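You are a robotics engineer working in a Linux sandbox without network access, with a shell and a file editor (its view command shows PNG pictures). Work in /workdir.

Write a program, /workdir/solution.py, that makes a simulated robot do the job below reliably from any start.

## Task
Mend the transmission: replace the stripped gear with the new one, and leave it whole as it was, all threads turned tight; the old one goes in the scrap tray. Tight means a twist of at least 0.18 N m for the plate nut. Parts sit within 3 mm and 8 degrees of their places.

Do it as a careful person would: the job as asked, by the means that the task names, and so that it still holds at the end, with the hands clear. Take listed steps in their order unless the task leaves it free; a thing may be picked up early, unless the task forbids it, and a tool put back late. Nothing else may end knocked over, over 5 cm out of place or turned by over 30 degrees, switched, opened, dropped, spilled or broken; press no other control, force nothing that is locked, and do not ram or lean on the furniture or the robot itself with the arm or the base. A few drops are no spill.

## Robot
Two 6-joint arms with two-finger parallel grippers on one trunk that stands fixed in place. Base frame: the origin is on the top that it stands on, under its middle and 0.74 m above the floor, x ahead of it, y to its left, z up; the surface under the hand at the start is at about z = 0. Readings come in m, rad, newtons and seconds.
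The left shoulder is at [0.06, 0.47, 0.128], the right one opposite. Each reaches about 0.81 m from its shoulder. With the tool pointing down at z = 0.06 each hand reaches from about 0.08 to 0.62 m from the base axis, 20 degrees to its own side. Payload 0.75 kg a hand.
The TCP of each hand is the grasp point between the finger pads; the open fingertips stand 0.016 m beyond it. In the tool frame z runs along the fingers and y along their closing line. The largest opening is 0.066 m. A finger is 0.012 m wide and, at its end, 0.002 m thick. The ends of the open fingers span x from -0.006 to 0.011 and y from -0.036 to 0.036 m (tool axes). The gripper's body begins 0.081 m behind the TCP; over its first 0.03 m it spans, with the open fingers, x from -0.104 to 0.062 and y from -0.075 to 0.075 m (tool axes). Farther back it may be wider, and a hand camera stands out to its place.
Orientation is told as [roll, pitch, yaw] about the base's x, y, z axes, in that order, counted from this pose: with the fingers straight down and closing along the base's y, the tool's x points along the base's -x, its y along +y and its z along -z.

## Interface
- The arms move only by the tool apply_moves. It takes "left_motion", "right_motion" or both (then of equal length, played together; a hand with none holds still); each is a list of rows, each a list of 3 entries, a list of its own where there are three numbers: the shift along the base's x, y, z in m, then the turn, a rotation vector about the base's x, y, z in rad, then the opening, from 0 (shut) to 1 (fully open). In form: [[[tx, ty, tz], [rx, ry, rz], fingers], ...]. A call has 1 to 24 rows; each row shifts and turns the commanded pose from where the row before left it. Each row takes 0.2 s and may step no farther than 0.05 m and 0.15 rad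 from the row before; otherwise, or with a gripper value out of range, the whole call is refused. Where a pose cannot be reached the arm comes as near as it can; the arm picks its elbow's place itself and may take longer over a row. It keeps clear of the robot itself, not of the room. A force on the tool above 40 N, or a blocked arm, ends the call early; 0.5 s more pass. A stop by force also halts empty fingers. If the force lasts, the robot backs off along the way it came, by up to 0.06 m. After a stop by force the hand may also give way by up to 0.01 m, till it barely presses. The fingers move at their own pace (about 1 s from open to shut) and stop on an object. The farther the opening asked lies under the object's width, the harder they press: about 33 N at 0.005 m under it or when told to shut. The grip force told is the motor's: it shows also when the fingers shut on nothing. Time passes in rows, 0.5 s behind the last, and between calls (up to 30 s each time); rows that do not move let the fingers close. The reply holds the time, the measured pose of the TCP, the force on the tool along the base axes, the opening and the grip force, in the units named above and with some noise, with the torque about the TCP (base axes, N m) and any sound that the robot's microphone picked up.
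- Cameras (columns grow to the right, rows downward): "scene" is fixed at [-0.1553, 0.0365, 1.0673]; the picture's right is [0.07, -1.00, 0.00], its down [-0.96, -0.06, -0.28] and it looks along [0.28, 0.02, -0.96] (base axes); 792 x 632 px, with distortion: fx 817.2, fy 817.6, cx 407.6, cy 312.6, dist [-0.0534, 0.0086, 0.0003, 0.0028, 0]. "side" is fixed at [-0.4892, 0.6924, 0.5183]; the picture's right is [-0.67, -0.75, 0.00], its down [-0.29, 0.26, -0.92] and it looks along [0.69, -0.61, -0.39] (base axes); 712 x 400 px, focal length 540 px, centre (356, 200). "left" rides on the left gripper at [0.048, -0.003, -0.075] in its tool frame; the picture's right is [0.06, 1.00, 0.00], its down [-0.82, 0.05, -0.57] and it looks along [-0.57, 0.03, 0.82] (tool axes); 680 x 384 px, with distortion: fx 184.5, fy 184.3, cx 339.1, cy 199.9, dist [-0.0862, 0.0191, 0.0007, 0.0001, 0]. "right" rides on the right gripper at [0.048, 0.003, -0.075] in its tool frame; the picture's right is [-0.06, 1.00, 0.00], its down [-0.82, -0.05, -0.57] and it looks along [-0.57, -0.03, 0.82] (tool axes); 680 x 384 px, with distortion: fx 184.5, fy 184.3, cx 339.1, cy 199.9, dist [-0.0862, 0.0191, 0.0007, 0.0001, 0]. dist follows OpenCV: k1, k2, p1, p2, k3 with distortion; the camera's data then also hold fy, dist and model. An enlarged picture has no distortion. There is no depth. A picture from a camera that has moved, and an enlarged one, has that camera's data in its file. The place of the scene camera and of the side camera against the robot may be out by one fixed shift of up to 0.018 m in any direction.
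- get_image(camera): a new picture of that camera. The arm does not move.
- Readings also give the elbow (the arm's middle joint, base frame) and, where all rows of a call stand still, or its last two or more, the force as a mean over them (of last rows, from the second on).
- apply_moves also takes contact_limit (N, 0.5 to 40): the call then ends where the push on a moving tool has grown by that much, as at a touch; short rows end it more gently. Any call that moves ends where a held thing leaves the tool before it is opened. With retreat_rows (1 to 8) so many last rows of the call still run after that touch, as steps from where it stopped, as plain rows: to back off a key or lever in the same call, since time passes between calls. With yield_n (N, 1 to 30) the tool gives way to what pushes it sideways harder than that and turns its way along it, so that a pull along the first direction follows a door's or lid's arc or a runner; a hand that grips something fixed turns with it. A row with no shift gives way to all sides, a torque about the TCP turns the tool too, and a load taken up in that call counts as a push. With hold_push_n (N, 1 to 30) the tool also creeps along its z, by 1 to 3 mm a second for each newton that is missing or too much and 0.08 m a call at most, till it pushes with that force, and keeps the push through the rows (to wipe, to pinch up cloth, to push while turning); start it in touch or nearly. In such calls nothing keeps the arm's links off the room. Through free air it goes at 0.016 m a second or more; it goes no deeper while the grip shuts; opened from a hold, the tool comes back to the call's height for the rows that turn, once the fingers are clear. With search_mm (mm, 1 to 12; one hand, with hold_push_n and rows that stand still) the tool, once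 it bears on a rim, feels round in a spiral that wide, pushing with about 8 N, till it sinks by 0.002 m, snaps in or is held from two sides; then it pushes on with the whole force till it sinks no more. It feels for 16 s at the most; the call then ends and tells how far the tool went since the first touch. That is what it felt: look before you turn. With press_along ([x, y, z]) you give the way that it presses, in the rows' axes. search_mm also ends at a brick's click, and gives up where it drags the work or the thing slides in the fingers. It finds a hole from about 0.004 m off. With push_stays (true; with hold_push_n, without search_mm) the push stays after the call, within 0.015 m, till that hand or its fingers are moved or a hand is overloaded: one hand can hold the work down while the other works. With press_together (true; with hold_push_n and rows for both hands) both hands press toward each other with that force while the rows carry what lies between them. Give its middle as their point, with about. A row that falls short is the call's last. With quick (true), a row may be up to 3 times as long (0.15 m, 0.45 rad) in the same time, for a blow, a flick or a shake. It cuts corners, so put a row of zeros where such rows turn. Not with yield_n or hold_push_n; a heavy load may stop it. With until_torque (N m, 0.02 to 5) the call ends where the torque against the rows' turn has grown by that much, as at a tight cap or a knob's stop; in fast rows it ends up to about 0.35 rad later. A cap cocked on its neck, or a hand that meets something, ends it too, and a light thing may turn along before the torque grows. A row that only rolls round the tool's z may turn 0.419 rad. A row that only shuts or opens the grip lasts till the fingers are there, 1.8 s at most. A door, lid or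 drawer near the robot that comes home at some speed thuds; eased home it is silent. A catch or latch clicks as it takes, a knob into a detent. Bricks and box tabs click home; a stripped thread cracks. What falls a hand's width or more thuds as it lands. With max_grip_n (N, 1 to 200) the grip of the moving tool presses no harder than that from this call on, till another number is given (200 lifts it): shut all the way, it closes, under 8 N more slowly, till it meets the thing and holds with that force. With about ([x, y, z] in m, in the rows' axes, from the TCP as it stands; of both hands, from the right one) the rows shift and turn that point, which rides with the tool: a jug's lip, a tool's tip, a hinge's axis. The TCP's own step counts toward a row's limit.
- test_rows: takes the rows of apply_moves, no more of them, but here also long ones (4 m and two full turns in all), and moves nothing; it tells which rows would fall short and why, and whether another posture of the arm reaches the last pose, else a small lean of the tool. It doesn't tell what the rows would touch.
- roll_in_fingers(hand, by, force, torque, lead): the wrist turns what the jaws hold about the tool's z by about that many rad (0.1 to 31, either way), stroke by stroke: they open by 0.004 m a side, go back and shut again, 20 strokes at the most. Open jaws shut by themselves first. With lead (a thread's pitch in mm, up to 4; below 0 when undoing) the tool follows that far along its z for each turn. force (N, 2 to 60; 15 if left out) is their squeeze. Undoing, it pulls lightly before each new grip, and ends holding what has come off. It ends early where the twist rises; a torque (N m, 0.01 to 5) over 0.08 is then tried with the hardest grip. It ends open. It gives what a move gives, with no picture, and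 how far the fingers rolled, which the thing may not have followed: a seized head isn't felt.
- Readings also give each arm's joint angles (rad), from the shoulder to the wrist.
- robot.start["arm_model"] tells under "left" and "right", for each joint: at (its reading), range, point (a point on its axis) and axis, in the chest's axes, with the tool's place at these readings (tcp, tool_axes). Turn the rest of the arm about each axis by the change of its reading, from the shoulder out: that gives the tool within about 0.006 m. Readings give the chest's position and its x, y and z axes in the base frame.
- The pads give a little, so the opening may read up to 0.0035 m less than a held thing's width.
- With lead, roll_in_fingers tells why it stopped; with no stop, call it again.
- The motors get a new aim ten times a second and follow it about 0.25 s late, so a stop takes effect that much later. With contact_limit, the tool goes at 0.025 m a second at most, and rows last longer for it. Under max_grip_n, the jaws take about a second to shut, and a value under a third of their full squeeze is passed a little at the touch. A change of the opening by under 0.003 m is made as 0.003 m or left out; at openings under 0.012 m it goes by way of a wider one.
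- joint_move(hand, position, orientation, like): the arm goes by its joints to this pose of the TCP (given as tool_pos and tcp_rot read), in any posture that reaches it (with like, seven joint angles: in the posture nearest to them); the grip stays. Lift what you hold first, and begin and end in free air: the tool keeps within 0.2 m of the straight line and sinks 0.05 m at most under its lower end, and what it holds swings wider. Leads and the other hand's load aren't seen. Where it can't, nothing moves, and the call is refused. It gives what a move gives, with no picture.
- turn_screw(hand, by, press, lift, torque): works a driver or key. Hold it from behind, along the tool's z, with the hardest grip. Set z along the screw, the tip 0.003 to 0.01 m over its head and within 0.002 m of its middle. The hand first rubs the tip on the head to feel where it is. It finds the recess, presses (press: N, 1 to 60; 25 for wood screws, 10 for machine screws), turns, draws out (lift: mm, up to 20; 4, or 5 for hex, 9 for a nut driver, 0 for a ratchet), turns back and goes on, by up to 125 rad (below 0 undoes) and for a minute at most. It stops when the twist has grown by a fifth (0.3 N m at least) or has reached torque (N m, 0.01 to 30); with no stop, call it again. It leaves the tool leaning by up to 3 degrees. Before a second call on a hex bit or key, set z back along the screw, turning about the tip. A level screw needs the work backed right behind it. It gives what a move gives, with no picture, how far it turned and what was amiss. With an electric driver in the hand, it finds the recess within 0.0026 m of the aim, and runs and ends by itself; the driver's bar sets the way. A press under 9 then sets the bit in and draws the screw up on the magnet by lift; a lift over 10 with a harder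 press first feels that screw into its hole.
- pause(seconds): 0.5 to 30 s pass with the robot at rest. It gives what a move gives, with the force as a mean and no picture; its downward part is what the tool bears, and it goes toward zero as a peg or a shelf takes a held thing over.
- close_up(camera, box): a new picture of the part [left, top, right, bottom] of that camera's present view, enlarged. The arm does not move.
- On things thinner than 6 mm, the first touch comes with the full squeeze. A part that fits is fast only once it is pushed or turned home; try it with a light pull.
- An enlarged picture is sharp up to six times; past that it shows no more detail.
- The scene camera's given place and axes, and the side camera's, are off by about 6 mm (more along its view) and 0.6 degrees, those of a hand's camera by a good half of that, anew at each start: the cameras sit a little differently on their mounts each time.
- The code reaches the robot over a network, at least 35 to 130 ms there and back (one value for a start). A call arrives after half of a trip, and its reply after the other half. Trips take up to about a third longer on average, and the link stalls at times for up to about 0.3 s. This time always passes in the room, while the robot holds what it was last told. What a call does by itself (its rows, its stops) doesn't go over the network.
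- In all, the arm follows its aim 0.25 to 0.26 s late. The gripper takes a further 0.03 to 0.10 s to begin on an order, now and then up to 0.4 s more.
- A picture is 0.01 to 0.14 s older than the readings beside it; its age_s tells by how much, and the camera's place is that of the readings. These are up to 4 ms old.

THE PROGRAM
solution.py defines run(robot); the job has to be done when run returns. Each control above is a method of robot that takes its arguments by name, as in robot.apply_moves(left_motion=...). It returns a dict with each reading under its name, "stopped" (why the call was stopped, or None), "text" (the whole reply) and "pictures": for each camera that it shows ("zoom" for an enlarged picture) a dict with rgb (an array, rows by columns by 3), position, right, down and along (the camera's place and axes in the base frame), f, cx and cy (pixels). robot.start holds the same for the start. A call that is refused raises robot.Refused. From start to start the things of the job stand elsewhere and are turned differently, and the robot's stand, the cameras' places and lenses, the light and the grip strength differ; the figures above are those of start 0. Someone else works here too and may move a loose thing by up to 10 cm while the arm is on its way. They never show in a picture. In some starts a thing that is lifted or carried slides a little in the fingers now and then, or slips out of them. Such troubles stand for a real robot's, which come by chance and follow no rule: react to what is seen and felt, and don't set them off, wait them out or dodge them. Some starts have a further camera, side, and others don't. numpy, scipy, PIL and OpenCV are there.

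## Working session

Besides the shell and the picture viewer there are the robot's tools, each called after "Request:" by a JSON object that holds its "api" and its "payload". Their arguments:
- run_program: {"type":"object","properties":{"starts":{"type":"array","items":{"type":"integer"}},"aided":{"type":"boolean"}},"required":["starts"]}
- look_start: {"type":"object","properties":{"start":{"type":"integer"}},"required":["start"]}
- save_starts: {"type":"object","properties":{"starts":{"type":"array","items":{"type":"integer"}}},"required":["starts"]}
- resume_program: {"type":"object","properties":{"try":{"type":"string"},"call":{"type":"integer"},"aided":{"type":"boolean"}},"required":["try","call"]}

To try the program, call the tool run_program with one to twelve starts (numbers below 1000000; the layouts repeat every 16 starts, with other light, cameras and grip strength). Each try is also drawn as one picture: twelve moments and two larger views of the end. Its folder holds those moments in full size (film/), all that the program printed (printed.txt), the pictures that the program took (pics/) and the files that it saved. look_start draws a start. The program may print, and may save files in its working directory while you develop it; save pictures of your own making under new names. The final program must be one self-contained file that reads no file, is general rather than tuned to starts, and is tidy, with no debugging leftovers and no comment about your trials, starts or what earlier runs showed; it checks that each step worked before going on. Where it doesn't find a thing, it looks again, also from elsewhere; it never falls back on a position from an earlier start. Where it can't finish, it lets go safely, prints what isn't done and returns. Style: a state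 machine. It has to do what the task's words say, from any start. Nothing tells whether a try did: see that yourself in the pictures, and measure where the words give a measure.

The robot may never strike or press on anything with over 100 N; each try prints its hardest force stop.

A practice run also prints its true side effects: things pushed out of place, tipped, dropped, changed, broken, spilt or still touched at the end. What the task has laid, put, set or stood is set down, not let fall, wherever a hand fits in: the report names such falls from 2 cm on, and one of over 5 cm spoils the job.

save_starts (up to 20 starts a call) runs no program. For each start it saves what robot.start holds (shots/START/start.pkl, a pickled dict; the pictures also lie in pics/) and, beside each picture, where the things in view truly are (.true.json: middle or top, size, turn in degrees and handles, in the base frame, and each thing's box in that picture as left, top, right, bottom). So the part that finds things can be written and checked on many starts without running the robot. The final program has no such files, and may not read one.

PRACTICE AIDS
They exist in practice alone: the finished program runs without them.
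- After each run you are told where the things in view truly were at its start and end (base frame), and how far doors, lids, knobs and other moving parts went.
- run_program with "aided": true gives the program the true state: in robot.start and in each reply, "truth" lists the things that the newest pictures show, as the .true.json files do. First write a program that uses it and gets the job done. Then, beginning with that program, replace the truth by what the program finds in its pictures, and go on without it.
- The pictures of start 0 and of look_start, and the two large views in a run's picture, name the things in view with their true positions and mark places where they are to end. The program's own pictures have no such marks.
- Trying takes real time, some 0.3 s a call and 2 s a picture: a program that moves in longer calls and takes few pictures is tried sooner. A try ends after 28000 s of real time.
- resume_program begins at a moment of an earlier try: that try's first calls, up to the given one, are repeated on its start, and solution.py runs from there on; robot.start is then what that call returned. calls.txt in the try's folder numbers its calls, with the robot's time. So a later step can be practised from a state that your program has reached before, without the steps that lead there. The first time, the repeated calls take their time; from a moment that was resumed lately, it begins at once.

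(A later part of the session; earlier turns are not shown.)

```bash
cd /workdir && cat src/e_bench.py && sed -n 1,260p src/f_job.py
```

```text
# --------------------------------------------------------------------------- the bench
# Obstacles are upright prisms: x, y, yaw, the two half sides of a rectangle, a radius round it, top.

CELL, CELLS = 0.005, 90
TRUNK = [0, 0, 0, 0, 0, 0.055, 1]
TRAY_FLOOR = 0.004
ANY_WAY = np.arange(-120, 121, 10) * DEG


def gaps(points, prisms):
    """The least distance from each set of points to these prisms."""
    x, y, yaw, a, b, radius, top = np.transpose(prisms)
    d = (points[..., :1] - x + 1j * (points[..., 1:2] - y)) * np.exp(-1j * yaw)
    u, v = np.abs(d.real) - a, np.abs(d.imag) - b
    side = np.hypot(u.clip(0), v.clip(0)) + np.maximum(u, v).clip(None, 0) - radius
    return np.maximum(side, points[..., 2:] - top).min((-1, -2))


def grip_pose(part, pose, facing, above=0.0):
    return tool(pose[:3, 3] + (part.tips + TIP + above) * EZ, facing)


def wide_enough(part):
    return min(part.width + 0.016, FULL_OPENING)


class Bench:
    """What is known of the workplace, and where there is room in it."""

    def __init__(self, hands):
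        self.parts, self.tray = make_parts(), make_tray()
        self.rig = make_rig(self.fitted)
        self.bare = np.zeros((2 * CELLS + 1,) * 2, bool)
        self.blocked = [TRUNK] + [[*hand.points[0, :2], 0, 0, 0, radius, top]
                                  for hand in hands for radius, top in ((0.11, 0.04), (0.075, 1))]

    @property
    def fitted(self):
        return [part for part in self.parts.values() if part.place == "rig"]

    def seat(self, part, foot=None):
        """The part's pose in the transmission, or at this height over its seat."""
        return self.rig.pose @ upright([0, part.y, foot or part.foot], 0 if part.name == "plate" else 90 * DEG)

    def heading(self, part):
        return yaw_of(self.rig.pose) + part.heading

    def note_bare(self, view):
        """Marks where this picture shows nothing but the bench top."""
        rgb, shown = view.on_level(np.zeros(3), CELLS, CELL)
        if shown.any():
            odd = channels(rgb)[..., :DARK] - np.median(channels(rgb[shown])[:, :DARK], 0)
            self.bare |= shown & (np.abs(odd).max(-1) < 0.18)

    def obstacles(self, part):
        """All that is in the way of a hand that takes or lays this part."""
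        rig, tray = self.rig.pose, self.tray.pose
        prisms = self.blocked + [self.rig.prism(rig), [*rig[:2, 3], yaw_of(rig), 0.03, 0.128, 0, 0.01]]
        prisms += [[*apply(rig, [x, y, 0])[:2], 0, 0, 0, radius + 0.003, top] for x, y, radius, _, top in POSTS]
        prisms += [other.prism(self.seat(other)) for other in self.fitted]
        prisms += [other.prism(other.pose) for other in self.parts.values()
                   if other.place == "table" and other is not part]
        if part.name != "old gear":
            return prisms + [self.tray.prism(tray)]
        a, b = np.add(self.tray.half, 0.002)
        return prisms + [[*apply(tray, [x, y, 0])[:2], yaw_of(tray), a - abs(x), b - abs(y), 0.003, self.tray.height]
                         for x, y in ((a, 0), (-a, 0), (0, b), (0, -b))]

    def risk(self, points, prisms):
        """Grows as these points come near obstacles, leave the bare top or go beyond the transmission."""
        u, v = np.moveaxis((points[..., :2] / CELL).round().astype(int).clip(-CELLS, CELLS) + CELLS, -1, 0)
        beyond = (points[..., 0].max(-1) - self.rig.pose[0, 3] - 0.08).clip(0)
        return (60 * (0.025 - gaps(points, prisms)).clip(0)) ** 2 + 0.3 * (~self.bare[v, u]).mean(-1) + 4 * beyond

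    def roomiest(self, hand, part, places, turns, prisms, cost=0.0):
        """Of these places and turns of the hand, the pose and heading with most room for the open gripper."""
        choices = []
        for turn in turns:
            shape = apply(grip_pose(part, np.eye(4), hand.facing + turn), gripper_points(wide_enough(part)))
            risks = cost + self.risk(places[:, None] + shape, prisms) + 0.2 * abs(turn)
            choices += [(risk, hand.facing + turn, *place) for risk, place in zip(risks, places)]
        for _, facing, *place in sorted(choices)[:300]:
            if hand.reaches(grip_pose(part, upright(place), facing)):
                return upright(place), facing
        raise Trouble(f"the {hand.side} arm reaches no place for the {part.name}")

    def grip_heading(self, hand, part):
        """The heading at which the hand has most room to take a lying part."""
        if part.name == "plate":
            return yaw_of(part.pose) + part.heading
        return self.roomiest(hand, part, part.pose[None, :3, 3], ANY_WAY, self.obstacles(part))[1]

    def spot_in_tray(self, hand, part):
        places = apply(self.tray.pose, [[x, y, TRAY_FLOOR] for x in (-0.008, 0, 0.008) for y in (-0.008, 0, 0.008)])
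        prisms = self.obstacles(part)
        return self.roomiest(hand, part, places, ANY_WAY, prisms, self.risk(places[:, None] + part.hull(), prisms))

    def spot_on_table(self, hand, part):
        """A place on this hand's side where the part can be laid and taken up again."""
        waiting = [other for other in self.parts.values() if other.spot and other is not part]
        prisms = self.obstacles(part) + [other.prism(other.spot[0]) for other in waiting]
        x, y = np.meshgrid(np.arange(max(part.radius, 0.02) - 0.045, 0.17, 0.01), np.arange(0.12, 0.35, 0.01))
        places = np.c_[x.ravel(), hand.outward * y.ravel(), 0 * x.ravel()]
        cost = self.risk(places[:, None] + part.hull(), prisms)
        cost += np.linalg.norm(places - [0.06, hand.outward * 0.22, 0], axis=1)
        for other in waiting:
            fingers = apply(grip_pose(other, *other.spot), finger_points(wide_enough(other)))
            cost += (60 * (0.02 - gaps(fingers - places[:, None], [part.prism(np.eye(4))])).clip(0)) ** 2
        turns = [0] if part.name == "plate" else np.radians([0, 45, -45, -hand.outward * 90])
        return self.roomiest(hand, part, places, turns, prisms, cost)


# --------------------------------------------------------------------------- the job

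DISMANTLING = ("left nut", "right nut", "keeper", "pulley", "plate", "spacer", "output gear", "pinion")
ASSEMBLY = ("new gear", "pinion", "output gear", "spacer", "plate", "left nut", "right nut", "pulley", "keeper")
CARRY = 0.19             # the height of the grasp point at which fingers and load clear the transmission
PITCH, THREAD = 0.001, 0.0064
TIGHT = 0.35             # N m as read: the twist that is asked for, the wrist's friction and a margin
PATIENCE = 14            # troubles before the job is given up
DITHER = [(0, 0, 0), (0, 0, 0), (1, 0, 0), (-1, 0, 0), (0, 1, 0), (0, -1, 0), (0, 0, 4), (0, 0, -4)]


class Job:
    """The state machine. Each state is a method that returns the next one."""

    def __init__(self, robot):
        self.robot = robot
        self.hands = {side: Hand(robot, side) for side in ("left", "right")}
        self.bench = Bench(self.hands.values())
        self.hand, self.part, self.troubles = self.hands["left"], None, 0
        self.stage, self.failed, self.mending = None, None, False

    def run(self, state):
        while state:
            if state in (self.wake, self.find_rig, self.calibrate, self.take_stock, self.choose):
                self.stage = state = state if self.troubles <= PATIENCE else self.give_up
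            try:
                state = state()
            except (Trouble, self.robot.Refused) as trouble:
                print(f"{state.__name__}: {trouble}")
                self.troubles, self.failed = self.troubles + 1, state
                state = self.recover if self.troubles <= PATIENCE + 4 else self.give_up

    # ----- getting about

    def aloft(self, xy, facing):
        """The pose at carrying height, leaning outward where the arm would be stretched."""
        away = np.r_[xy[:2] - self.hand.points[0, :2], 0]
        for lean in np.arange(0, 11, 2) * DEG:
            pose = tool([*xy[:2], CARRY], facing)
            pose[:3, :3] = rot(lean * np.cross(away, EZ) / np.linalg.norm(away)) @ pose[:3, :3]
            if self.hand.reaches(pose):
                break
        return pose

    def rise(self):
        pose = self.hand.pose
        if pose[2, 3] < CARRY - 0.012:
            self.hand.move(self.aloft(pose[:3, 3], heading(pose)), 0.02)
        if self.hand.adrift:
            self.hand.resync()

    def travel(self, goal):
        """Goes to the carrying height over a pose, by a way that keeps off the trunk."""
        hand, there = self.hand, goal[:3, 3]
        self.rise()
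        hub = np.array([0.14, hand.outward * 0.22])
        if np.hypot(*(there - hand.pose[:3, 3])[:2]) > 0.06 and np.hypot(*(hand.pose[:2, 3] - hub)) > 0.03:
            hand.move(self.aloft(hub, hand.facing))
        hand.move(goal if there[2] > CARRY else self.aloft(there, heading(goal)))

    def stand_by(self):
        self.travel(tool([0.12, self.hand.outward * 0.3, 0.24], self.hand.facing))

    def use(self, side):
        if self.hand.side != side:
            self.stand_by()
            self.hand = self.hands[side]

    # ----- looking

    def look(self):
        """Corrects the arm's pose, and the grasp, by a picture of the transmission."""
        hand, bench = self.hand, self.bench
        corners = np.vstack([oblong(-0.04, 0.04, -0.105, 0.105, 0.066), oblong(-0.022, 0.022, -0.1, 0.1, 0.13)])
        view = hand.picture(apply(bench.rig.pose, corners), 12)
        view.held = bool(hand.part) and hand.sight_held(view)
        view.rig = hand.sight_fixed(hand.mask_load(view), rig_model(bench.fitted), bench.rig.pose) is not None
        return view

    def foot_on_rig(self, part):
        """How high the part's foot is on its shaft or stud; None if it is not there."""
        hand, bench = self.hand, self.bench
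        others = [other for other in bench.fitted if other is not part]
        view = hand.picture(apply(bench.seat(part), part.hull(0.012)))
        best = None
        for foot in np.arange(part.foot, part.clear + 0.001, 0.004):
            def outside(eye):
                edges = part.edges(eye)
                on_rig = inv(bench.rig.pose) @ seat
                edges = moved(on_rig, edges[np.hypot(*edges[:, :2].T) > 0.009])
                return moved(inv(on_rig), unhidden_on_rig(edges, apply(on_rig, eye), others))
            seat = bench.seat(part, foot)
            seat = upright(seat[:3, 3], yaw_of(polish(view, outside, seat, 0.002, 15 * DEG * bool(part.swing))))
            fit = Fit(view, outside, inv(view.pose) @ seat, spread([0.7, 0.7, 3], [0.4, 0.4, 2.5]),
                      reaches=(9, 6, 4, 3, 2, 2))
            if fit.share > 0.6 and fit.count > 15 and (best is None or fit.merit > best.merit):
                best = fit
                if fit.share > 0.75:
                    break
        return best and (view.pose @ best.pose)[2, 3]

    def search(self, thing):
        """Looks for a thing all over this hand's side of the bench; tells whether it is there."""
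        hand, bench = self.hand, self.bench
        known = [part.pose[:3, 3] for part in bench.parts.values() if part.place in ("table", "tray")]
        centres = [np.array([x, hand.outward * y, 0]) for x, y in ((0.08, 0.25), (0.15, 0.1), (0.2, 0.25), (0.22, 0))]
        if thing.pose is not None and hand.reaches(tool(thing.pose[:3, 3] + 0.23 * EZ, hand.facing)):
            centres.insert(0, thing.pose[:3, 3])
        for centre in centres:
            self.travel(tool(centre + 0.23 * EZ, hand.facing))
            view = hand.bench_picture(centre + oblong(-0.2, 0.2, -0.13, 0.13, 0))
            bench.note_bare(view)
            turns = thing.turns(0 if thing.pose is None else yaw_of(thing.pose))
            guesses = sweep(view, thing.face, centre, 0.17, max(0.001, thing.half[0] / 20), turns, 8)
            guesses = [pose for pose in guesses if all(np.linalg.norm(pose[:3, 3] - p) > 0.015 for p in known)]
            for guess in guesses[:4]:
                if view.shows(view.pixel(guess[:3, 3])):
                    found = hand.sight_lying(thing, guess, 0.008)
                    if found is not None:
                        thing.pose = found
                        return True
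        return False

    # ----- states: the survey

    def wake(self):
        for hand in self.hands.values():
            hand.resync()
            hand.move(tool([0.12, hand.outward * 0.3, 0.26], hand.facing))
            hand.calibrated = hand.calibrate_camera()
        return self.find_rig

    def find_rig(self):
        self.use("left")
        hand, rig = self.hand, self.bench.rig
        for x, y in ((0.15, 0.1), (0.2, 0.2), (0.22, 0.0)):
            hand.move(tool([x, y, 0.25], hand.facing))
            view = hand.picture(oblong(x - 0.2, x + 0.2, y - 0.15, y + 0.1, PLATE_TOP))
            for guess in sweep(view, rig.face, np.array([x, y, 0]), 0.13, 0.002, rig.turns(0), 3):
                fit = search_fit(view, rig.edges, inv(view.pose) @ guess, spread([3, 3, 3], [4, 4, 8]), 0.72, 6)
                found = hand.sight_fixed(view, rig.edges, guess, spread([0, 0, 10], [50, 50, 0]), 0, guess=fit.pose)
                if found is not None:
                    rig.pose = upright([*found[:2, 3], 0], yaw_of(found))
                    return self.calibrate
        raise Trouble("the transmission is not to be seen")

    def calibrate(self):
        """Each arm looks at the transmission from several sides to learn its own errors."""
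        rig = self.bench.rig
        for side, hand in self.hands.items():
            self.use(side)
            seen = 0
            for x, y, z, turn in ((0, 0.09, 0.23, 0), (0.025, 0.07, 0.21, 60), (0, 0.08, 0.2, -25), (0, 0.04, 0.19, 0)):
                hand.move(tool(apply(rig.pose, [x, hand.outward * y, z]), hand.facing + hand.outward * turn * DEG))
                hand.calibrated = hand.calibrated or hand.calibrate_camera()
                seen += self.look().rig
            if seen < 3:
                raise Trouble(f"the {side} camera does not make out the transmission")
            if side == "left":
                anchor = inv(upright([*hand.base[:2, 3], 0], yaw_of(hand.base)))
                rig.pose, hand.base = anchor @ rig.pose, anchor @ hand.base
            hand.blind = apply(rig.pose, oblong(-0.037, 0.037, -0.105, 0.105, 0.064))
        return self.take_stock

    def take_stock(self):
        """Finds the tray and the new gear, and a place for each part that has to come off."""
        bench = self.bench
        old, new = bench.parts["old gear"], bench.parts["new gear"]
        for thing, part, sides in ((bench.tray, old, ("right", "left")), (new, new, ("left", "right"))):
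            for side in sides:
                self.use(side)
                if self.search(thing):
                    part.side, part.heading = side, (-90 if side == "left" else -60) * DEG
                    break
            else:
                raise Trouble(f"the {thing.name} is not to be seen")
        new.place = "table"
        for part in sorted(bench.fitted, key=lambda part: -part.radius - part.half[1]):
            if part is not old:
                part.spot = bench.spot_on_table(self.hands[part.side], part)
        return self.choose

    # ----- states: what comes next

    def left_to_do(self):
        parts = self.bench.parts
        scrap = [parts["old gear"]] if parts["old gear"].place != "tray" else []
        if self.mending:
            return scrap + [parts[name] for name in ASSEMBLY if not parts[name].home]
        return [parts[name] for name in DISMANTLING if parts[name].place != "table"] + scrap

    def choose(self):
        self.mending = self.mending or not self.left_to_do()
        if not self.left_to_do():
            return self.inspect
        part = self.part = self.left_to_do()[0]
        self.use(part.side)
        return {"lost": self.find, "table": self.pick_up, "rig": self.grip_on_rig}[part.place]

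    def deliver(self):
        return self.scrap if self.part.name == "old gear" else self.fit if self.mending else self.park

    def find(self):
        """Looks for a part that is not where it should be: near where it was last, then farther off."""
        part, bench = self.part, self.bench
        self.hand.opening = FULL_OPENING
        if np.hypot(*(part.pose - bench.seat(part))[:2, 3]) < 0.04:
            self.travel(tool(bench.seat(part)[:3, 3], bench.heading(part)))
            self.look()
            if self.foot_on_rig(part):
                part.place, part.home = "rig", False
                return self.choose
        if not self.search(part):
            raise Trouble(f"the {part.name} is not to be seen")
        part.place = "table"
        return self.choose

    # ----- states: taking a part

    def shut_on(self, part, pose):
        hand = self.hand
        hand.set_fingers(0)
        if not hand.grips(part):
            part.place, part.pose = "lost", upright([*pose[:2, 3], 0], yaw_of(pose))
            raise Trouble(f"the fingers read {hand['width']:.4f} m on the {part.name}")
        hand.part, hand.grasp, part.place = part, inv(hand.pose) @ pose, "hand"
        hand.grasp[1, 3] = 0

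    def grip_on_rig(self):
        hand, part, bench = self.hand, self.part, self.bench
        facing = yaw_of(bench.rig.pose) + (part.swing[self.mending] if part.swing else part.heading)
        hand.opening = wide_enough(part)
        self.travel(tool(bench.seat(part)[:3, 3], facing))
        self.look()
        seat = bench.seat(part)
        if not part.home:
            seat = bench.seat(part, self.foot_on_rig(part))
        hand.move(grip_pose(part, seat, facing, 0.014), 0.01)
        self.look()
        hand.move(grip_pose(part, seat, facing, 0.005), 0.004)
        hand.settle(grip_pose(part, seat, facing))
        self.shut_on(part, seat)
        part.home = False
        if part.swing:
            return self.tighten if self.mending and not part.jammed else self.unscrew
        return self.lift_off

    def next_stroke(self, facing, foot):
        """Lets go of the nut, turns the hand back and takes it again."""
        hand, part = self.hand, self.part
        seat = self.bench.seat(part, foot)
        grip = grip_pose(part, seat, yaw_of(self.bench.rig.pose) + facing)
        self.let_go("rig")
        hand.move(grip)
        hand.settle(grip, 0.001, 0.002, 2 * DEG)
        self.shut_on(part, seat)

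    def unscrew(self):
```

```bash
cd /workdir && sed -n 260,520p src/f_job.py; cat src/dev.py; cat src/lg.sh src/look.py src/off2.py
```

```text
    def unscrew(self):
        hand, part = self.hand, self.part
        stroke = part.swing[1] - part.swing[0]
        for _ in range(16):
            foot = hand.load[2, 3] + PITCH * stroke / (2 * np.pi)
            if not hand.twist(stroke, -4):
                raise Trouble(f"the {part.name} does not turn")
            if foot > part.foot + 0.7 * THREAD and hand.lifts():
                return self.lift_off
            self.next_stroke(part.swing[0], min(foot, part.foot + THREAD))
        raise Trouble(f"the {part.name} does not come off")

    def lift_off(self):
        """Draws the part straight up until it is clear of its shaft or stud."""
        hand, part = self.hand, self.part
        start, pull = hand.pose, 0
        top = start[2, 3] + part.clear + 0.007 - hand.load[2, 3]
        while hand.pose[2, 3] < top - 0.003:
            before = hand.pose[2, 3]
            hand.move(shifted(start, (min(before + 0.011, top + 0.002) - start[2, 3]) * EZ), 0.004, False, -pull)
            pull = pull + 4 if hand.pose[2, 3] < before + 0.002 else 0
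            if pull > 20:
                raise Trouble(f"the {part.name} is stuck")
        return self.check_grasp

    def pick_up(self):
        hand, part = self.hand, self.part
        hand.opening = wide_enough(part)
        facing = self.bench.grip_heading(hand, part)
        self.travel(grip_pose(part, part.pose, facing))
        for above, half in ((0.055, 0.025), (0.02, 0.008)):
            hand.move(grip_pose(part, part.pose, facing, above), 0.02)
            was, found = part.pose, hand.sight_lying(part, part.pose, half)
            if found is None:
                part.place = "lost"
                raise Trouble(f"the {part.name} is not where it lay")
            part.pose = found
            if np.linalg.norm((found - was)[:3, 3]) > 0.012:
                return self.pick_up
            if part.name == "plate":
                facing = self.bench.grip_heading(hand, part)
        hand.move(grip_pose(part, part.pose, facing, 0.006), 0.004)
        hand.settle(grip_pose(part, part.pose, facing), 0.001, 0.0012, tries=4)
        if hand.miss(grip_pose(part, part.pose, facing))[1] > 0.004:
            raise Trouble(f"something is in the way of the hand at the {part.name}")
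        self.shut_on(part, part.pose)
        hand.move(shifted(hand.pose, 0.025 * EZ), 0.007, free=False)
        return self.check_grasp

    def check_grasp(self):
        if not self.hand.grips(self.part):
            raise Trouble(f"the {self.part.name} slipped out")
        self.hand.sight_held()
        return self.deliver()

    # ----- states: laying a part down

    def let_go(self, place):
        hand, part = self.hand, self.part
        hand.set_fingers(min(hand["width"] + 0.013, FULL_OPENING))
        hand.part, part.place = None, place

    def set_down(self, pose, facing, place):
        hand, part = self.hand, self.part

        def goal(above):
            return hand.aim(shifted(pose, above * EZ), facing)
        hand.move(goal(0.035), 0.025)
        hand.sight_held()
        hand.move(goal(0.011), 0.008)
        hand.settle(goal(0.007), 0.002, 0.002, 1.5 * DEG, 2)
        for above in (0.001, -0.002, -0.005):
            if hand.pushed < TOUCH:
                hand.move(goal(above), 0.002, free=False)
        if abs(hand.load[2, 3] - pose[2, 3]) > 0.007:
            self.bench.blocked.append(part.prism(pose))
            part.spot = None
            raise Trouble(f"the place for the {part.name} is not free")
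        part.pose = upright([*hand.load[:2, 3], pose[2, 3]], yaw_of(hand.load))
        self.let_go(place)
        hand.move(shifted(hand.pose, 0.05 * EZ), 0.012)
        found = hand.sight_lying(part, part.pose, 0.012)
        if found is None:
            part.place = "lost"
            raise Trouble(f"the {part.name} does not lie where it was put")
        part.pose = found

    def park(self):
        hand, part = self.hand, self.part
        part.spot = part.spot or self.bench.spot_on_table(hand, part)
        self.travel(hand.aim(*part.spot))
        self.set_down(*part.spot, "table")
        return self.choose

    def scrap(self):
        hand, part, bench = self.hand, self.part, self.bench
        pose, facing = bench.spot_in_tray(hand, part)
        self.travel(hand.aim(pose, facing))
        for above in (0.15, 0.07):
            hand.move(hand.aim(shifted(pose, above * EZ), facing), 0.025)
            was, found = bench.tray.pose, hand.sight_lying(bench.tray, bench.tray.pose, 0.02)
            if found is not None:
                bench.tray.pose = found
            elif not self.search(bench.tray):
                raise Trouble("the scrap tray is not to be seen")
            if found is None or np.linalg.norm((found - was)[:3, 3]) > 0.015:
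                return self.scrap
            pose = found @ inv(was) @ pose
        self.set_down(pose, facing, "tray")
        return self.choose

    # ----- states: putting a part on

    def slide_down(self, goal, bottom):
        """Lowers the held part along its shaft, jiggling it where it catches; tells whether it gets down."""
        hand = self.hand
        for _ in range(14):
            step = max(hand.load[2, 3] - 0.009, bottom - 0.004)
            hand.move(goal(step), 0.003, free=False)
            foot = hand.load[2, 3]
            if foot < bottom + 0.0015 and (hand.pushed > TOUCH or step < bottom - 0.003):
                return True
            if hand.pushed > TOUCH and foot > step + 0.0035:
                hand.jiggle()
                if hand.load[2, 3] > foot - 0.002:
                    return hand.load[2, 3] < bottom + 0.002
        return False

    def fit(self):
        hand, part, bench = self.hand, self.part, self.bench
        facing = yaw_of(bench.rig.pose) + (part.swing[1] if part.swing else part.heading)
        bottom = part.foot + THREAD * bool(part.swing)
        offset = np.zeros(6)

        def goal(foot):
            return hand.aim(nudge(bench.seat(part, foot), offset), facing, part.keyed)
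        part.jammed = False
        self.travel(goal(part.foot))
        if not self.look().rig:
            # The part hides the transmission, so the arm takes its bearings from beside it.
            hand.move(self.aloft(hand.pose[:3, 3] - 0.045 * bench.rig.pose[:3, 0], heading(hand.pose)))
            self.look()
            self.travel(goal(part.foot))
        hand.move(goal(part.clear + 0.011), 0.01)
        for x, y, turn in DITHER:
            view = self.look()
            tilt = np.arccos(-hand.grasp[2, 2])
            if not view.held or tilt > 7 * DEG or hand.grasp[2, 3] > TIP + part.height - 0.003:
                raise Trouble(f"the {part.name} sits badly in the fingers")
            offset = np.array([0, 0, turn * DEG * 0.007 / max(part.half[1] / 3, 0.007), x * MM, y * MM, 0])
            if part.entry < hand.load[2, 3] - 0.012:
                hand.settle(goal(part.clear + 0.005), 0.0015, 0.003, 1.5 * DEG, 3)
                hand.move(goal(part.entry + 0.007), 0.003)
                self.look()
            hand.settle(goal(part.entry + 0.0035), 0.0005, 0.0015, 0.5 * DEG)
            if self.slide_down(goal, bottom):
                return self.tighten if part.swing else self.press_home
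            hand.move(goal(max(hand.load[2, 3], part.entry) + 0.008), 0.004, free=False)
        raise Trouble(f"the {part.name} does not go on")

    def press_home(self):
        """Lets the part go on its seat; the keeper is first pushed until it snaps in, and tried with a pull."""
        if self.part.name == "keeper":
            self.hand.press(30)
            if self.hand.lifts():
                raise Trouble("the keeper does not hold")
        self.let_go("rig")
        return self.check_seat

    def tighten(self):
        """Runs the nut down stroke by stroke until it bears, then turns it slowly up to its torque."""
        hand, part = self.hand, self.part
        for _ in range(16):
            foot, wrist = hand.load[2, 3], hand.q[5]
            stroke = (heading(hand.pose) - yaw_of(self.bench.rig.pose) - part.swing[0]) % (2 * np.pi)
            bears = not hand.twist(-stroke, 6, 0.3, until_torque=0.1)
            self.next_stroke(part.swing[1], max(foot - PITCH * abs(hand.q[5] - wrist) / (2 * np.pi), part.foot))
            if bears and hand.torque_up(TIGHT):
                self.let_go("rig")
                return self.check_seat
        part.jammed = True
        raise Trouble(f"the {part.name} does not get tight")

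    def check_seat(self):
        hand, part = self.hand, self.part
        hand.move(shifted(hand.pose, (part.height + 0.012) * EZ), 0.01)
        self.look()
        foot = self.foot_on_rig(part)
        if not foot:
            part.place, part.pose = "lost", upright([*self.bench.seat(part)[:2, 3], 0])
            raise Trouble(f"the {part.name} is not on its seat")
        part.jammed = foot > part.foot + 0.002
        if part.jammed:
            raise Trouble(f"the {part.name} stands {1000 * (foot - part.foot):.1f} mm proud")
        part.home = True
        return self.choose

    # ----- states: the end

    def inspect(self):
        """Makes sure that the stripped gear still lies in the tray, and takes the hands away."""
        tray, old = self.bench.tray, self.bench.parts["old gear"]
        self.use(old.side)
        hand = self.hand
        self.travel(tool(old.pose[:3, 3], old.heading))
        found = hand.sight_lying(tray, tray.pose, 0.02)
        if found is None and self.search(tray):
            found = tray.pose
            self.travel(tool(found[:3, 3], old.heading))
        if found is None or hand.sight_lying(old, shifted(found, TRAY_FLOOR * EZ), 0.04) is None:
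            old.place = "lost"
            raise Trouble("the stripped gear is not in the scrap tray")
        self.stand_by()
        print("The transmission is mended and the stripped gear lies in the scrap tray.")

    def recover(self):
        """Gets the hand free after a trouble, and lays down what it still holds."""
        hand, part = self.hand, self.hand.part
        if part and not hand.grips(part):
            part.place, part.pose = "lost", upright([*hand.load[:2, 3], 0], yaw_of(hand.load))
            hand.part = None
        elif part:
            off = (hand.load - self.bench.seat(part))[:3, 3]
            if np.hypot(*off[:2]) < 0.006 and (off[2] < 0.008 or self.failed in (self.lift_off, self.recover)):
                self.let_go("rig")
        if not hand.part and hand["width"] > 0.003 and hand["finger_force"] > 3:
            hand.set_fingers(hand["width"] + 0.01)
        self.rise()
        if hand.part:
            return self.scrap if part.name == "old gear" else self.park
        return self.stage

    def give_up(self):
        for part in self.left_to_do():
            print(f"Not done: the {part.name} is not {'back on' if self.mending else 'off and put aside'}.")
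        if not self.mending:
            print("Not done: the new gear is not in, and the transmission is not put together again.")
        try:
            if self.hand.part:
                self.hand.lower_until_touch()
                self.let_go("lost")
            self.stand_by()
        except (Trouble, self.robot.Refused) as trouble:
            print(f"The hand is not clear: {trouble}")


def run(robot):
    job = Job(robot)
    job.run(job.wake)


# ---- development hooks
import pickle, time, os, sys, traceback
LOG = open('log.txt', 'w', buffering=1)
DATA, MOVES, FITS, PICS = [], [], [], {}
BASE = [0]
np.set_printoptions(suppress=True, linewidth=200)
def say(*a): print(*a, file=LOG)
def num(robot): return BASE[0] + robot._n
def where():
    f = sys._getframe(2); names = []
    while f and len(names) < 3:
        if f.f_code.co_name == 'run': break
        if f.f_code.co_name not in ('play', '<module>', 'logged', 'wrapped', 'move', 'state'): names.append(f.f_code.co_name)
        f = f.f_back
    return '<'.join(names)
def eul(T): return (Rotation.from_matrix(T[:3, :3]).as_euler('xyz') / DEG).round(1)
def mm(T): return (T[:3, 3] * 1e3).round(1)
_take = Arm.take_reply
def logged(s, o):
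    _take(s, o); T = s.pose
    ex = [l for l in o['text'].split('\n') if not l.startswith(('left_', 'right_', 'chest', 'time', 'left joints allow', 'right joints allow', 'truth', 'stops so far'))]
    lag = (s.command[:3, 3] - s['tool_pos']) * 1e3 if hasattr(s, 'command') else np.zeros(3)
    say(num(s.robot), s.side[0], where(), 't%.0f' % o['time_s'], mm(T), eul(T[:3, :3] @ TOOL_DOWN), *(('load', mm(s.load), eul(s.load)) if getattr(s, 'part', None) else ()),
        'lag', lag.round(1), 'F', s['contact_force'], 'Mz', s['moment'][2], 'w', s['width'], s['finger_force'], ex or '')
Arm.take_reply = logged
_play = Arm.play
def play(s, rows, *a, **k):
    before = s.q; out = _play(s, rows, *a, **k)
    MOVES.append(dict(side=s.side, before=before, rows=np.array(rows[-3:]), q=s.q, sag=s.sag, slack=s.slack, F=s['contact_force'], M=s['moment'], where=where(), held=s.part and s.part.name, ok=out, n=num(s.robot)))
    return out
Arm.play = play
_fit = Fit.__init__
def fit_init(s, *a, **k): _fit(s, *a, **k); FITS.append(s)
Fit.__init__ = fit_init
_view = View.__init__
def view_init(s, p): _view(s, p); s.pic = p
View.__init__ = view_init
UNIT = np.r_[[DEG] * 3, [MM] * 3]
def spy(cls, name):
    inner = getattr(cls, name)
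    def wrapped(me, *a, **k):
        s = me if cls is Hand else me.hand
        FITS.clear(); T = s.pose; before = dict(mount=s.mount, grasp=s.grasp, cov=s.cov.copy(), true=T); t = time.time()
        part = a[0] if a and isinstance(a[0], Thing) else s.part
        out = inner(me, *a, **k)
        if not FITS: return out
        f = max(FITS, key=lambda f: f.merit)
        if name == 'sight_held': extra = 'grasp %s %s change %s' % (mm(s.grasp), eul(TOOL_DOWN @ s.grasp[:3, :3]), (between(before['grasp'], s.grasp) / UNIT).round(1))
        elif name == 'calibrate_camera': extra = str((between(before['mount'], s.mount) / UNIT).round(1))
        elif name == 'foot_on_rig': extra = 'proud %s %s' % (out and round((out - part.foot) * 1e3, 1), eul(f.view.pose @ f.pose))
        else: extra = 'moved %s %s' % (((s.pose - T)[:3, 3] * 1e3).round(1), (between(T, s.pose)[:3] / DEG).round(2))
        ok = out is not None and out is not False
        if name == 'sight_lying' and ok: extra += ' at %s %s off %s' % (mm(out), eul(out)[2], mm(out - a[1]))
        if name == 'sight_fixed' and sys._getframe(1).f_code.co_name == 'sight_lying': return out
        say(num(s.robot), '   ', name, part.name if part else '', ok, 'share %.2f n %d strain %.1f fits %d %.1fs' % (f.share, f.count, f.strain, len(FITS), time.time() - t), extra)
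        pic = dict(f.view.pic); pic['rgb'] = cv2.imencode('.jpg', pic['rgb'], [cv2.IMWRITE_JPEG_QUALITY, 97, cv2.IMWRITE_JPEG_SAMPLING_FACTOR, cv2.IMWRITE_JPEG_SAMPLING_FACTOR_444])[1]
        DATA.append(dict(before, tag=name + ' ' + (part.name if part else ''), side=s.side, n=num(s.robot), pic=pic, covered=np.packbits(f.view.covered), pose=f.pose, edges=f.edges, good=getattr(f, 'good', None), ok=ok, w=s['width'], q=s.q,
                         args=[x for x in a if isinstance(x, (np.ndarray, float))], fitted=[p.name for p in JOB.bench.fitted], rig=JOB.bench.rig.pose, after=s.pose))
        return out
    setattr(cls, name, wrapped)
for name in ('calibrate_camera', 'sight_fixed', 'sight_lying', 'sight_held'): spy(Hand, name)
spy(Job, 'foot_on_rig')
def snapshot(job, state):
    b = job.bench
    thing = lambda t: {k: v for k, v in t.__dict__.items() if k in ('pose', 'place', 'home', 'spot', 'side', 'heading', 'jammed')}
    return dict(state=state, n=num(job.robot), pics=PICS, hands={k: dict({a: v for a, v in h.__dict__.items() if a not in ('robot', 'part', 'lens')}, part=h.part and h.part.name, reply={a: v for a, v in h.reply.items() if a != 'pictures'}) for k, h in job.hands.items()},
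                parts={k: thing(p) for k, p in b.parts.items()}, tray=thing(b.tray), rig=thing(b.rig), bench={k: v for k, v in b.__dict__.items() if k not in ('parts', 'tray', 'rig')},
                job=dict({k: v for k, v in job.__dict__.items() if k not in ('robot', 'hands', 'bench') and not callable(v)}, calls={k: v.__name__ for k, v in job.__dict__.items() if callable(v) and k != 'robot'}, hand=job.hand.side, part=job.part and job.part.name))
def restore(robot, S):
    global JOB
    job = JOB = Job.__new__(Job); job.robot = robot; job.hands = {}; PICS.update(S['pics']); BASE[0] = S['n'] - 1
    for k, d in S['hands'].items():
        h = job.hands[k] = Hand.__new__(Hand); h.__dict__.update(d); h.robot = robot; h.lens = View(PICS[k])
    b = job.bench = Bench(job.hands.values()); b.__dict__.update(S['bench']); b.tray.__dict__.update(S['tray']); b.rig.__dict__.update(S['rig'])
    for k, d in S['parts'].items(): b.parts[k].__dict__.update(d)
    for h in job.hands.values(): h.part = b.parts.get(h.part)
    job.stage, job.failed = job.choose, None; job.__dict__.update(S['job']); job.__dict__.update({k: getattr(job, v) for k, v in S['job'].get('calls', {}).items()}); job.__dict__.pop('calls', None)
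    job.hand = job.hands[job.hand]; job.part = b.parts.get(job.part)
    for h in job.hands.values():
        if h is job.hand and 'time_s' in robot.start and h.side + '_width' in robot.start: h.take_reply(robot.start)
    return job
STATES = []
def watch(name):
    inner = getattr(Job, name)
    def state(job):
        say('=====', num(job.robot), name, job.part.name if job.part else '')
        S = snapshot(job, name); S['pics'] = None; STATES.append(pickle.dumps(S))
        if STOP(job, name): raise SystemExit
        try: return inner(job)
        except (Trouble, job.robot.Refused) as e: say('!!!!!', num(job.robot), name, e); raise
    state.__name__ = name; setattr(Job, name, state)
STOP = lambda job, name: False
def watch_all():
    for name in 'wake find_rig calibrate take_stock choose find grip_on_rig unscrew lift_off pick_up check_grasp park scrap fit press_home tighten check_seat inspect recover give_up'.split():
        if hasattr(Job, name): watch(name)
def load_state(run, n, state=None):
    pics, states = pickle.load(open('/workdir/runs/%s/states.pkl' % run, 'rb'))
    S = [S for S in map(pickle.loads, states) if S['n'] == n and state in (None, S['state'])][0]; S['pics'] = pics
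    return S
def szoom(robot, cam, p, h, tag=''):
    if cam not in PICS: return
    v = View(PICS[cam]); box = v.box_round(np.array(p) + h * np.vstack([np.eye(3), -np.eye(3)]))
    if box: DATA.append(dict(tag=tag, side=cam, pic=robot.close_up(camera=cam, box=box)['pictures']['zoom'], n=num(robot)))
def guarded(body):
    def run(robot):
        watch_all(); t = time.time()
        try: body(robot)
        except SystemExit: pass
        except Exception: say(traceback.format_exc()); print(traceback.format_exc()[-1500:])
        finally:
            pickle.dump(DATA, open('data.pkl', 'wb')); pickle.dump(MOVES, open('moves.pkl', 'wb')); pickle.dump((PICS, STATES), open('states.pkl', 'wb'))
            print('calls', num(robot), 'real %.0f s' % (time.time() - t))
    return run
def fresh(robot):
    global JOB
    PICS.update(robot.start['pictures']); JOB = Job(robot); JOB.run(JOB.wake)
def resumed(run, n, state=None):
    def body(robot):
        S = load_state(run, n, state); job = restore(robot, S); job.run(getattr(job, S['state']))
    return body
run = guarded(fresh)
#!/bin/bash
# compact log view: lg.sh RUN [from to]
sed -e 's/  */ /g' -e 's/\[ /[/g' -e 's/ \]/]/g' -e 's/stopped in row/row/' -e 's/; the commanded pose.*//' -e 's/(the readings.*//' runs/$1/log.txt | awk -v a=${2:-0} -v b=${3:-99999} '{n=($1=="====="||$1=="!!!!!")?$2:$1; if(n+0>=a && n+0<=b) print}' | cut -c1-${4:-230}
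exec(open('/workdir/src/off2.py').read())
D=loadD(sys.argv[1])
if len(sys.argv)==2: print([(d['n'],d['tag'],d.get('ok')) for d in D])
else:
    sel=[d for a in sys.argv[4:] for d in D if str(d['n'])==a]
    ims=[]
    for d in sel:
        v=View(d['pic'])
        if 'edges' in d:
            im=draw(v,d['pose'],d['edges'],d['good'] if d['good'] is not None and len(d['good'])==len(d['edges']) else None)
            c=np.unpackbits(d['covered'])[:v.covered.size].reshape(v.covered.shape);im[(c>0)&(cv2.erode(c,np.ones((3,3)))==0)]=(255,255,0)
        else: im=v.rgb
        ims.append(im)
    sheet_imgs(ims,['%s %s'%(d['n'],d['tag']) for d in sel],'/tmp/s.png',int(sys.argv[2]),int(sys.argv[3]) or None)
import pickle,sys,json,time
sys.path.insert(0,'/workdir/src')
for f in('a_vision','b_arm','c_models','d_hand','e_bench','f_job'): exec(compile(open('/workdir/src/%s.py'%f).read(),f,'exec'))
s=open('/workdir/src/off.py').read();exec(s[s.index('from show'):s.index('from scipy.optimize')])
```

```bash
cd /workdir && ls runs && src/lg.sh 018_start12 335 400 260
```

```text
002_start11
002_start4
003_start5
004_start0
004_start9
005_start1
006_start1
006_start2
007_start1
007_start2
008_start1
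008_start2
009_start1
010_start1
011_start1
012_start1
013_start1
014_start1
015_start1
016_start1
017_start0
017_start10
017_start12
017_start3
018_start0
018_start12
018_start3
018_start6
335 l lift_off t490 [139.1 69.9 145.6] [-0.2 0.5 -88.4] load [139. 70.4 120.] [0.2 -0.6 91.3] lag [2.1 -0.2 18.9] F [0.8, -2.2, -4.6] Mz 0.0 w 0.0284 33.3 
336 l lift_off t491 [139. 70.4 149.6] [-0.2 0.6 -88.4] load [138.9 70.9 124.1] [0.2 -0.7 91.3] lag [2.2 -0.8 19.6] F [0.6, -1.1, -4.3] Mz -0.01 w 0.0284 33.3 
===== 336 check_grasp pinion
337 sight_held pinion True share 0.97 n 85 strain 0.3 fits 1 0.8s grasp [-0.1 -0. 26.] [-0.1 -0.2 -179.9] change [-0.1 -0.1 0.4 -0.4 0. -0.4]
===== 337 park pinion
338 l rise<travel<park t493 [139.3 69. 186.1] [-0.1 0.4 -88.4] load [139.2 69.1 160.1] [0.1 -0.5 91.7] lag [1.6 0.7 18.8] F [-0.7, -0.5, -5.2] Mz 0.04 w 0.0284 33.3 
339 l travel<park t494 [139. 221.1 190.8] [0.1 -0.2 -89.7] load [139. 220.9 164.8] [-0.2 0.1 90.4] lag [1.8 4. 6.3] F [0.9, -5.0, -0.2] Mz 0.03 w 0.0284 32.8 
340 l travel<park t496 [16.6 228. 192.2] [0. -0.6 -90.1] load [16.6 227.7 166.2] [-0.1 0.4 90.] lag [-1.9 -2.1 6.] F [0.5, 3.9, -4.1] Mz -0.05 w 0.0284 33.0 
341 l set_down<park t498 [14.5 231.4 60.5] [-0.1 0.2 -89.9] load [14.4 231.4 34.5] [0. -0.4 90.2] lag [0. 0.5 1.1] F [0.5, -0.3, 1.5] Mz -0.02 w 0.0284 33.1 
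342 sight_held pinion True share 1.00 n 88 strain 0.0 fits 1 0.8s grasp [-0.1 0. 26.] [-0.2 -0.2 -179.9] change [-0.1 -0. 0. 0. -0. -0.]
343 l set_down<park t500 [15.4 230.1 36.7] [0.2 -0.1 -90.2] load [15.5 230. 10.7] [-0.3 -0.1 90.] lag [0.5 0.4 1.4] F [0.2, -0.7, 2.6] Mz 0.03 w 0.0284 33.6 
344 l settle<set_down<park t500 [15.4 230.1 33.1] [0.1 -0.2 -90.2] load [15.4 229.9 7.1] [-0.3 -0. 89.9] lag [0.1 0.6 1.2] F [-0.5, -1.4, 1.4] Mz 0.0 w 0.0284 32.5 
345 l set_down<park t502 [15. 230.3 26.7] [-0.3 -0.3 -90.2] load [14.8 230.1 0.7] [0.1 0. 89.9] lag [0.1 0.5 1.6] F [-1.1, -0.5, 2.6] Mz -0.03 w 0.0284 33.5 
346 l set_down<park t503 [15. 230. 25.5] [-0.3 -0.6 -89.8] load [14.9 229.7 -0.5] [0.2 0.3 90.3] lag [0.4 0.6 -0.5] F [0.1, 3.0, 13.3] Mz 0.03 w 0.0284 33.8 
347 l set_fingers<let_go<set_down t505 [14.6 228.8 25.4] [-0.4 -0.9 -89.8] load [14.4 228.3 -0.6] [0.3 0.7 90.3] lag [0.2 -2.2 5.4] F [-0.9, -1.8, -0.5] Mz -0.04 w 0.0415 0.0 
348 l set_down<park t506 [14.4 227.2 76.1] [-0.7 -1.2 -89.9] lag [-0.3 -3.7 9.6] F [-0.9, -0.8, -3.8] Mz -0.01 w 0.0415 0.0 
349 sight_lying pinion True share 1.00 n 126 strain 0.1 fits 1 0.7s moved [0.1 -0.2 0.2] [0.02 -0.12 -0.01] at [14.8 230. 0.] 90.4 off [-0.1 0.3 0.]
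===== 349 choose pinion
350 l rise<travel<stand_by t508 [14.4 227.4 189.3] [0. -0.5 -90.] lag [0.7 0.2 11.1] F [0.4, -1.1, -2.2] Mz 0.0 w 0.0415 0.0 
351 l travel<stand_by<use t510 [138.8 220.2 190.6] [-0.2 0.1 -90.] lag [3.2 -2.7 6.4] F [-0.7, 3.2, -1.4] Mz 0.03 w 0.0415 0.1 
352 l travel<stand_by<use t511 [119.8 301.8 238.4] [-0. 0.2 -90.2] lag [0.6 4.2 3.9] F [0.1, -2.8, 2.3] Mz 0.02 w 0.0415 0.1 
===== 352 grip_on_rig old gear
353 r travel<grip_on_rig t513 [141.2 -220.1 187.3] [0. 0.9 89.8] lag [-0.2 3.8 5.3] F [-0.8, -3.4, -2.6] Mz 0.01 w 0.0655 0.1 
354 r travel<grip_on_rig t515 [138.2 71.9 187.1] [5.2 5.8 -58.1] lag [-2.4 1. 9.1] F [-1.8, -10.7, -3.4] Mz -0.03 w 0.0655 0.1 
355 sight_fixed True share 0.83 n 222 strain 1.3 fits 1 0.0s moved [0.2 0.5 0.9] [-0.19 0.31 -0.09]
356 r grip_on_rig t518 [137.1 75.9 102.6] [-0. 0.3 -58.4] lag [-0.9 0.3 8.] F [-2.5, -10.9, -2.5] Mz -0.02 w 0.0655 0.1 
357 sight_fixed True share 0.78 n 116 strain 12.2 fits 2 0.2s moved [-0.2 -0.6 -0.3] [0.1 0.05 0.12]
358 r grip_on_rig t520 [137.9 71.4 90.8] [0.1 -0.1 -58.7] lag [1.3 0.3 21.8] F [1.9, 14.9, 0.6] Mz 0.01 w 0.0655 0.0 
359 r settle<grip_on_rig t520 [138. 72.1 89.3] [0.2 0. -58.9] lag [0.5 1.1 8.7] F [-1.8, -11.2, -1.8] Mz 0.01 w 0.0655 0.1 
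360 r settle<grip_on_rig t521 [138.5 72. 89.2] [-0.1 0.1 -58.9] lag [0.5 0.3 7.5] F [-0.3, -3.2, 0.5] Mz 0.0 w 0.0655 0.1 
361 r set_fingers<shut_on<grip_on_rig t523 [138.8 72.8 92.4] [0.1 0.2 -59.1] lag [-0.3 0.2 12.3] F [-0.6, -3.8, 0.1] Mz 0.03 w 0.0519 32.9 
===== 361 lift_off old gear
362 r lift_off t525 [138.6 73.1 108.1] [0.1 0.1 -59.] load [139.1 72.4 85.8] [0. 0. 91.4] lag [0.5 1.3 20.1] F [-1.5, -8.3, -5.7] Mz 0.0 w 0.0519 33.1 
363 r lift_off t526 [138.6 72.9 122.7] [0.2 0.1 -59.] load [139.2 72.2 100.4] [-0.1 -0. 91.5] lag [1. 0.6 14.] F [-1.8, -12.3, -5.1] Mz 0.0 w 0.0519 32.6 
364 r lift_off t527 [138.5 73.2 133.3] [0.4 0.2 -58.9] load [139. 72.5 110.9] [-0.2 -0.2 91.6] lag [0.9 0.1 10.6] F [-2.3, -13.0, -4.2] Mz -0.01 w 0.0519 32.5 
365 r lift_off t528 [139.1 74.3 144.1] [0.1 0.1 -59.2] load [139.5 73.6 121.7] [0. 0.1 91.3] lag [0.2 -1.2 10.5] F [-1.4, -12.9, -5.4] Mz 0.03 w 0.0519 32.7 
366 r lift_off t530 [139.1 74.4 154.2] [0.4 0.5 -59.2] load [139.6 73.9 131.9] [-0.1 -0.4 91.3] lag [-0.5 -2.3 21.7] F [-0.9, -4.3, -4.4] Mz -0.02 w 0.0519 32.7 
===== 366 check_grasp old gear
367 sight_held old gear True share 0.86 n 186 strain 0.1 fits 1 0.9s grasp [-0.7 -0. 22.3] [-0.1 0.2 150.] change [-0.1 -0. -0.4 0.2 0.1 -0.]
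===== 367 scrap old gear
368 r rise<travel<scrap t531 [139.5 75. 187.2] [4.8 5.9 -58.9] load [140.2 77.3 165.] [-1.3 -7.3 91.] lag [-1.3 -3.9 23.4] F [1.6, 14.3, 1.2] Mz 0.04 w 0.0519 32.5 
369 r travel<scrap t534 [140.7 -221.1 193.4] [-0.5 -1.3 90.] load [141. -219.9 171.1] [-0.4 1.5 -119.9] lag [-1.3 -5.1 4.8] F [0.9, 5.5, 0.0] Mz 0.04 w 0.0519 32.7 
370 r travel<scrap t536 [226. -17.1 184.4] [-0.6 0.6 0.1] load [226.5 -17.4 162.] [0.7 -0.1 150.2] lag [1.7 1. 10.5] F [-3.2, -8.0, -3.9] Mz -0.03 w 0.0519 32.7 
371 r scrap t537 [230. -15.5 178.9] [-0.2 -0.1 -0.3] load [230.8 -15.6 156.6] [0. 0.3 149.8] lag [0.3 -2.1 9.1] F [1.7, 4.1, 1.1] Mz -0.01 w 0.0519 32.6 
372 sight_lying scrap tray True share 0.94 n 48 strain 2.0 fits 1 1.0s moved [-0. -0.9 2.9] [-0.22 -0.08 0.05] at [235.7 1.5 0.] -175.9 off [14.2 18. 0.]
===== 372 scrap old gear
373 r travel<scrap t538 [236.4 2.1 188.1] [-0.2 -0.1 -0.4] load [237.1 2. 165.7] [0.1 0.3 149.7] lag [-1.6 0.3 10.6] F [-3.4, -8.8, -4.5] Mz 0.02 w 0.0519 33.3 
374 r scrap t539 [234.7 2.4 172.9] [-0.5 0.5 0.1] load [235.3 2.1 150.5] [0.6 0. 150.1] lag [-1.6 -3.4 20.6] F [4.3, 12.1, -0.3] Mz 0.0 w 0.0519 32.6 
375 sight_lying scrap tray True share 1.00 n 59 strain 0.6 fits 1 0.9s moved [-0. -0. 1.3] [-0.13 -0.04 0.] at [235.7 2. 0.] -175.7 off [-0. 0.5 0.]
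376 r scrap t540 [235.1 0.2 94.7] [-0.2 0.3 -0.1] load [235.7 0. 72.3] [0.3 -0. 149.9] lag [-0.8 0.2 5.2] F [0.7, 1.2, 1.1] Mz 0.0 w 0.0519 32.8 
377 sight_lying scrap tray False share 0.16 n 9 strain 0.4 fits 1 1.0s moved [0. 0. 0.] [0. 0. 0.]
378 r rise<travel<search t542 [235.2 1.3 191.9] [0.3 -0. -0.] load [236. 1.4 169.6] [-0.4 0. 150.] lag [-0.7 -0.4 10.4] F [-3.2, -9.2, -4.6] Mz 0.0 w 0.0519 33.0 
379 r travel<search<scrap t544 [236.6 2.4 231.1] [-0.1 0.3 89.7] load [236.7 3. 208.7] [0.2 -0.1 -120.2] lag [-1.1 -1.8 9.6] F [-4.3, -11.3, -6.9] Mz 0.01 w 0.0519 32.6 
381 sight_lying scrap tray True share 0.81 n 46 strain 1.8 fits 1 0.8s moved [-0.2 -0.4 1.9] [0.05 -0.15 0.01] at [231.1 2.5 0.] -175.9 off [-2.1 0.5 0.]
===== 381 scrap old gear
382 r travel<scrap t547 [230.5 2. 189.] [0. -0. 0.] load [231.3 2. 166.7] [-0.1 0.2 150.1] lag [-3.4 -3.3 20.4] F [4.6, 12.1, 2.7] Mz 0.01 w 0.0519 32.6 
383 r scrap t548 [230.5 1.7 172.5] [-0.1 0.1 -0.] load [231.2 1.6 150.2] [0.1 0.1 150.] lag [-2. -1.6 15.9] F [3.8, 8.5, 1.2] Mz 0.01 w 0.0519 33.0 
384 sight_lying scrap tray True share 0.96 n 54 strain 0.1 fits 1 0.8s moved [0.1 0.2 0.3] [-0.05 -0.02 0.01] at [235.9 2.2 0.] -175.7 off [4.8 -0.3 0.]
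385 r scrap t549 [234.1 3. 99.6] [0.2 0. 0.1] load [234.8 3. 77.3] [-0.2 0. 150.2] lag [0.9 -1.6 4.9] F [0.1, 1.6, 0.3] Mz -0.01 w 0.0519 33.0 
386 sight_lying scrap tray True share 0.94 n 50 strain 0.1 fits 1 0.8s moved [0. -0.1 0.1] [0.01 0. -0.01] at [235.6 -0.4 0.] -175.9 off [-0.3 -2.6 0.]
387 r set_down<scrap t551 [235.7 -0.8 62.2] [0.4 0.4 -0.3] load [236.3 -0.7 39.8] [-0.2 -0.3 149.7] lag [-0. -0.6 4.7] F [0.0, 0.9, 0.9] Mz -0.03 w 0.0519 33.0 
388 sight_held old gear True share 0.90 n 195 strain 0.3 fits 1 0.9s grasp [-1.1 0. 22.3] [-0.4 0.3 150.1] change [-0.3 0.1 0. -0.3 -0.2 0.]
389 r set_down<scrap t552 [235. -0.5 37.7] [-0. 0.1 0.] load [236.1 -0.5 15.4] [-0.3 0.2 150.1] lag [-1.3 0.1 4.5] F [1.1, 0.6, 1.8] Mz -0.02 w 0.0519 33.0 
390 r settle<set_down<scrap t553 [234.8 -1.1 34.3] [-0.4 0.3 0.] load [235.8 -1.3 12.] [0.1 0.3 150.1] lag [-0.1 2.7 5.5] F [-1.2, -6.7, 2.4] Mz 0.02 w 0.0519 33.1 
391 r set_down<scrap t555 [235.6 2.2 33.7] [0.5 0.2 -0.1] load [236.6 2.4 11.4] [-0.7 -0.1 149.9] lag [-2.2 -2.1 -2.6] F [0.3, -1.6, 9.6] Mz 0.03 w 0.0519 32.7 
!!!!! 391 scrap the place for the old gear is not free
===== 391 recover old gear
392 r rise<recover t557 [234.7 2.5 188.4] [0.1 0.2 -0.1] load [235.7 2.6 166.1] [-0.4 0.1 150.] lag [-0.3 0.5 9.5] F [-2.9, -9.2, -4.9] Mz -0.02 w 0.0519 32.2 
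===== 392 scrap old gear
393 r travel<scrap t558 [234.6 -0.1 192.] [-0.1 -0.1 -0.] load [235.7 -0.2 169.8] [-0.3 0.5 150.] lag [-0.8 -3.8 20.4] F [4.4, 11.2, 1.8] Mz -0.02 w 0.0519 32.7 
394 r scrap t559 [233.8 -1.2 179.4] [-0.4 0.4 -0.] load [234.7 -1.4 157.1] [0.2 0.2 150.1] lag [-0.2 -3.1 17.7] F [3.8, 10.0, 0.6] Mz -0.03 w 0.0519 33.1 
395 sight_lying scrap tray True share 0.98 n 56 strain 0.1 fits 1 0.8s moved [0.1 0.2 0.2] [-0.06 -0.02 -0.02] at [236.2 4.7 0.] -175.7 off [0.7 5.1 0.]
396 r scrap t560 [236.3 3.8 93.2] [-0.7 0.5 -0.2] load [237.1 3.5 70.9] [0.5 0.2 149.9] lag [-1.7 -0.6 3.9] F [-0.5, 2.4, 0.1] Mz -0.01 w 0.0519 32.8 
397 sight_lying scrap tray True share 0.79 n 42 strain 0.0 fits 1 0.8s moved [-0.1 -0.1 -0.] [0.03 0.01 -0.01] at [233.4 1.6 0.] -175.9 off [-2.8 -3.1 0.]
398 r set_down<scrap t562 [233.3 1. 60.2] [-0.5 0.4 -0.2] load [234.2 0.9 37.9] [0.3 0.2 149.9] lag [-2.7 -0.1 4.4] F [0.5, 1.4, 0.5] Mz 0.01 w 0.0519 32.4 
399 sight_held old gear True share 0.88 n 191 strain 0.2 fits 1 0.8s grasp [-1.2 -0. 22.3] [-0.5 0.6 150.1] change [-0.1 0.3 0. -0.1 -0. -0.]
400 r set_down<scrap t563 [232.1 1.4 37.4] [0. 0.7 0.3] load [233. 1.4 15.1] [-0.2 0. 150.3] lag [-1. -0.1 4.2] F [1.1, 1.4, 1.8] Mz 0.0 w 0.0519 32.3 
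```

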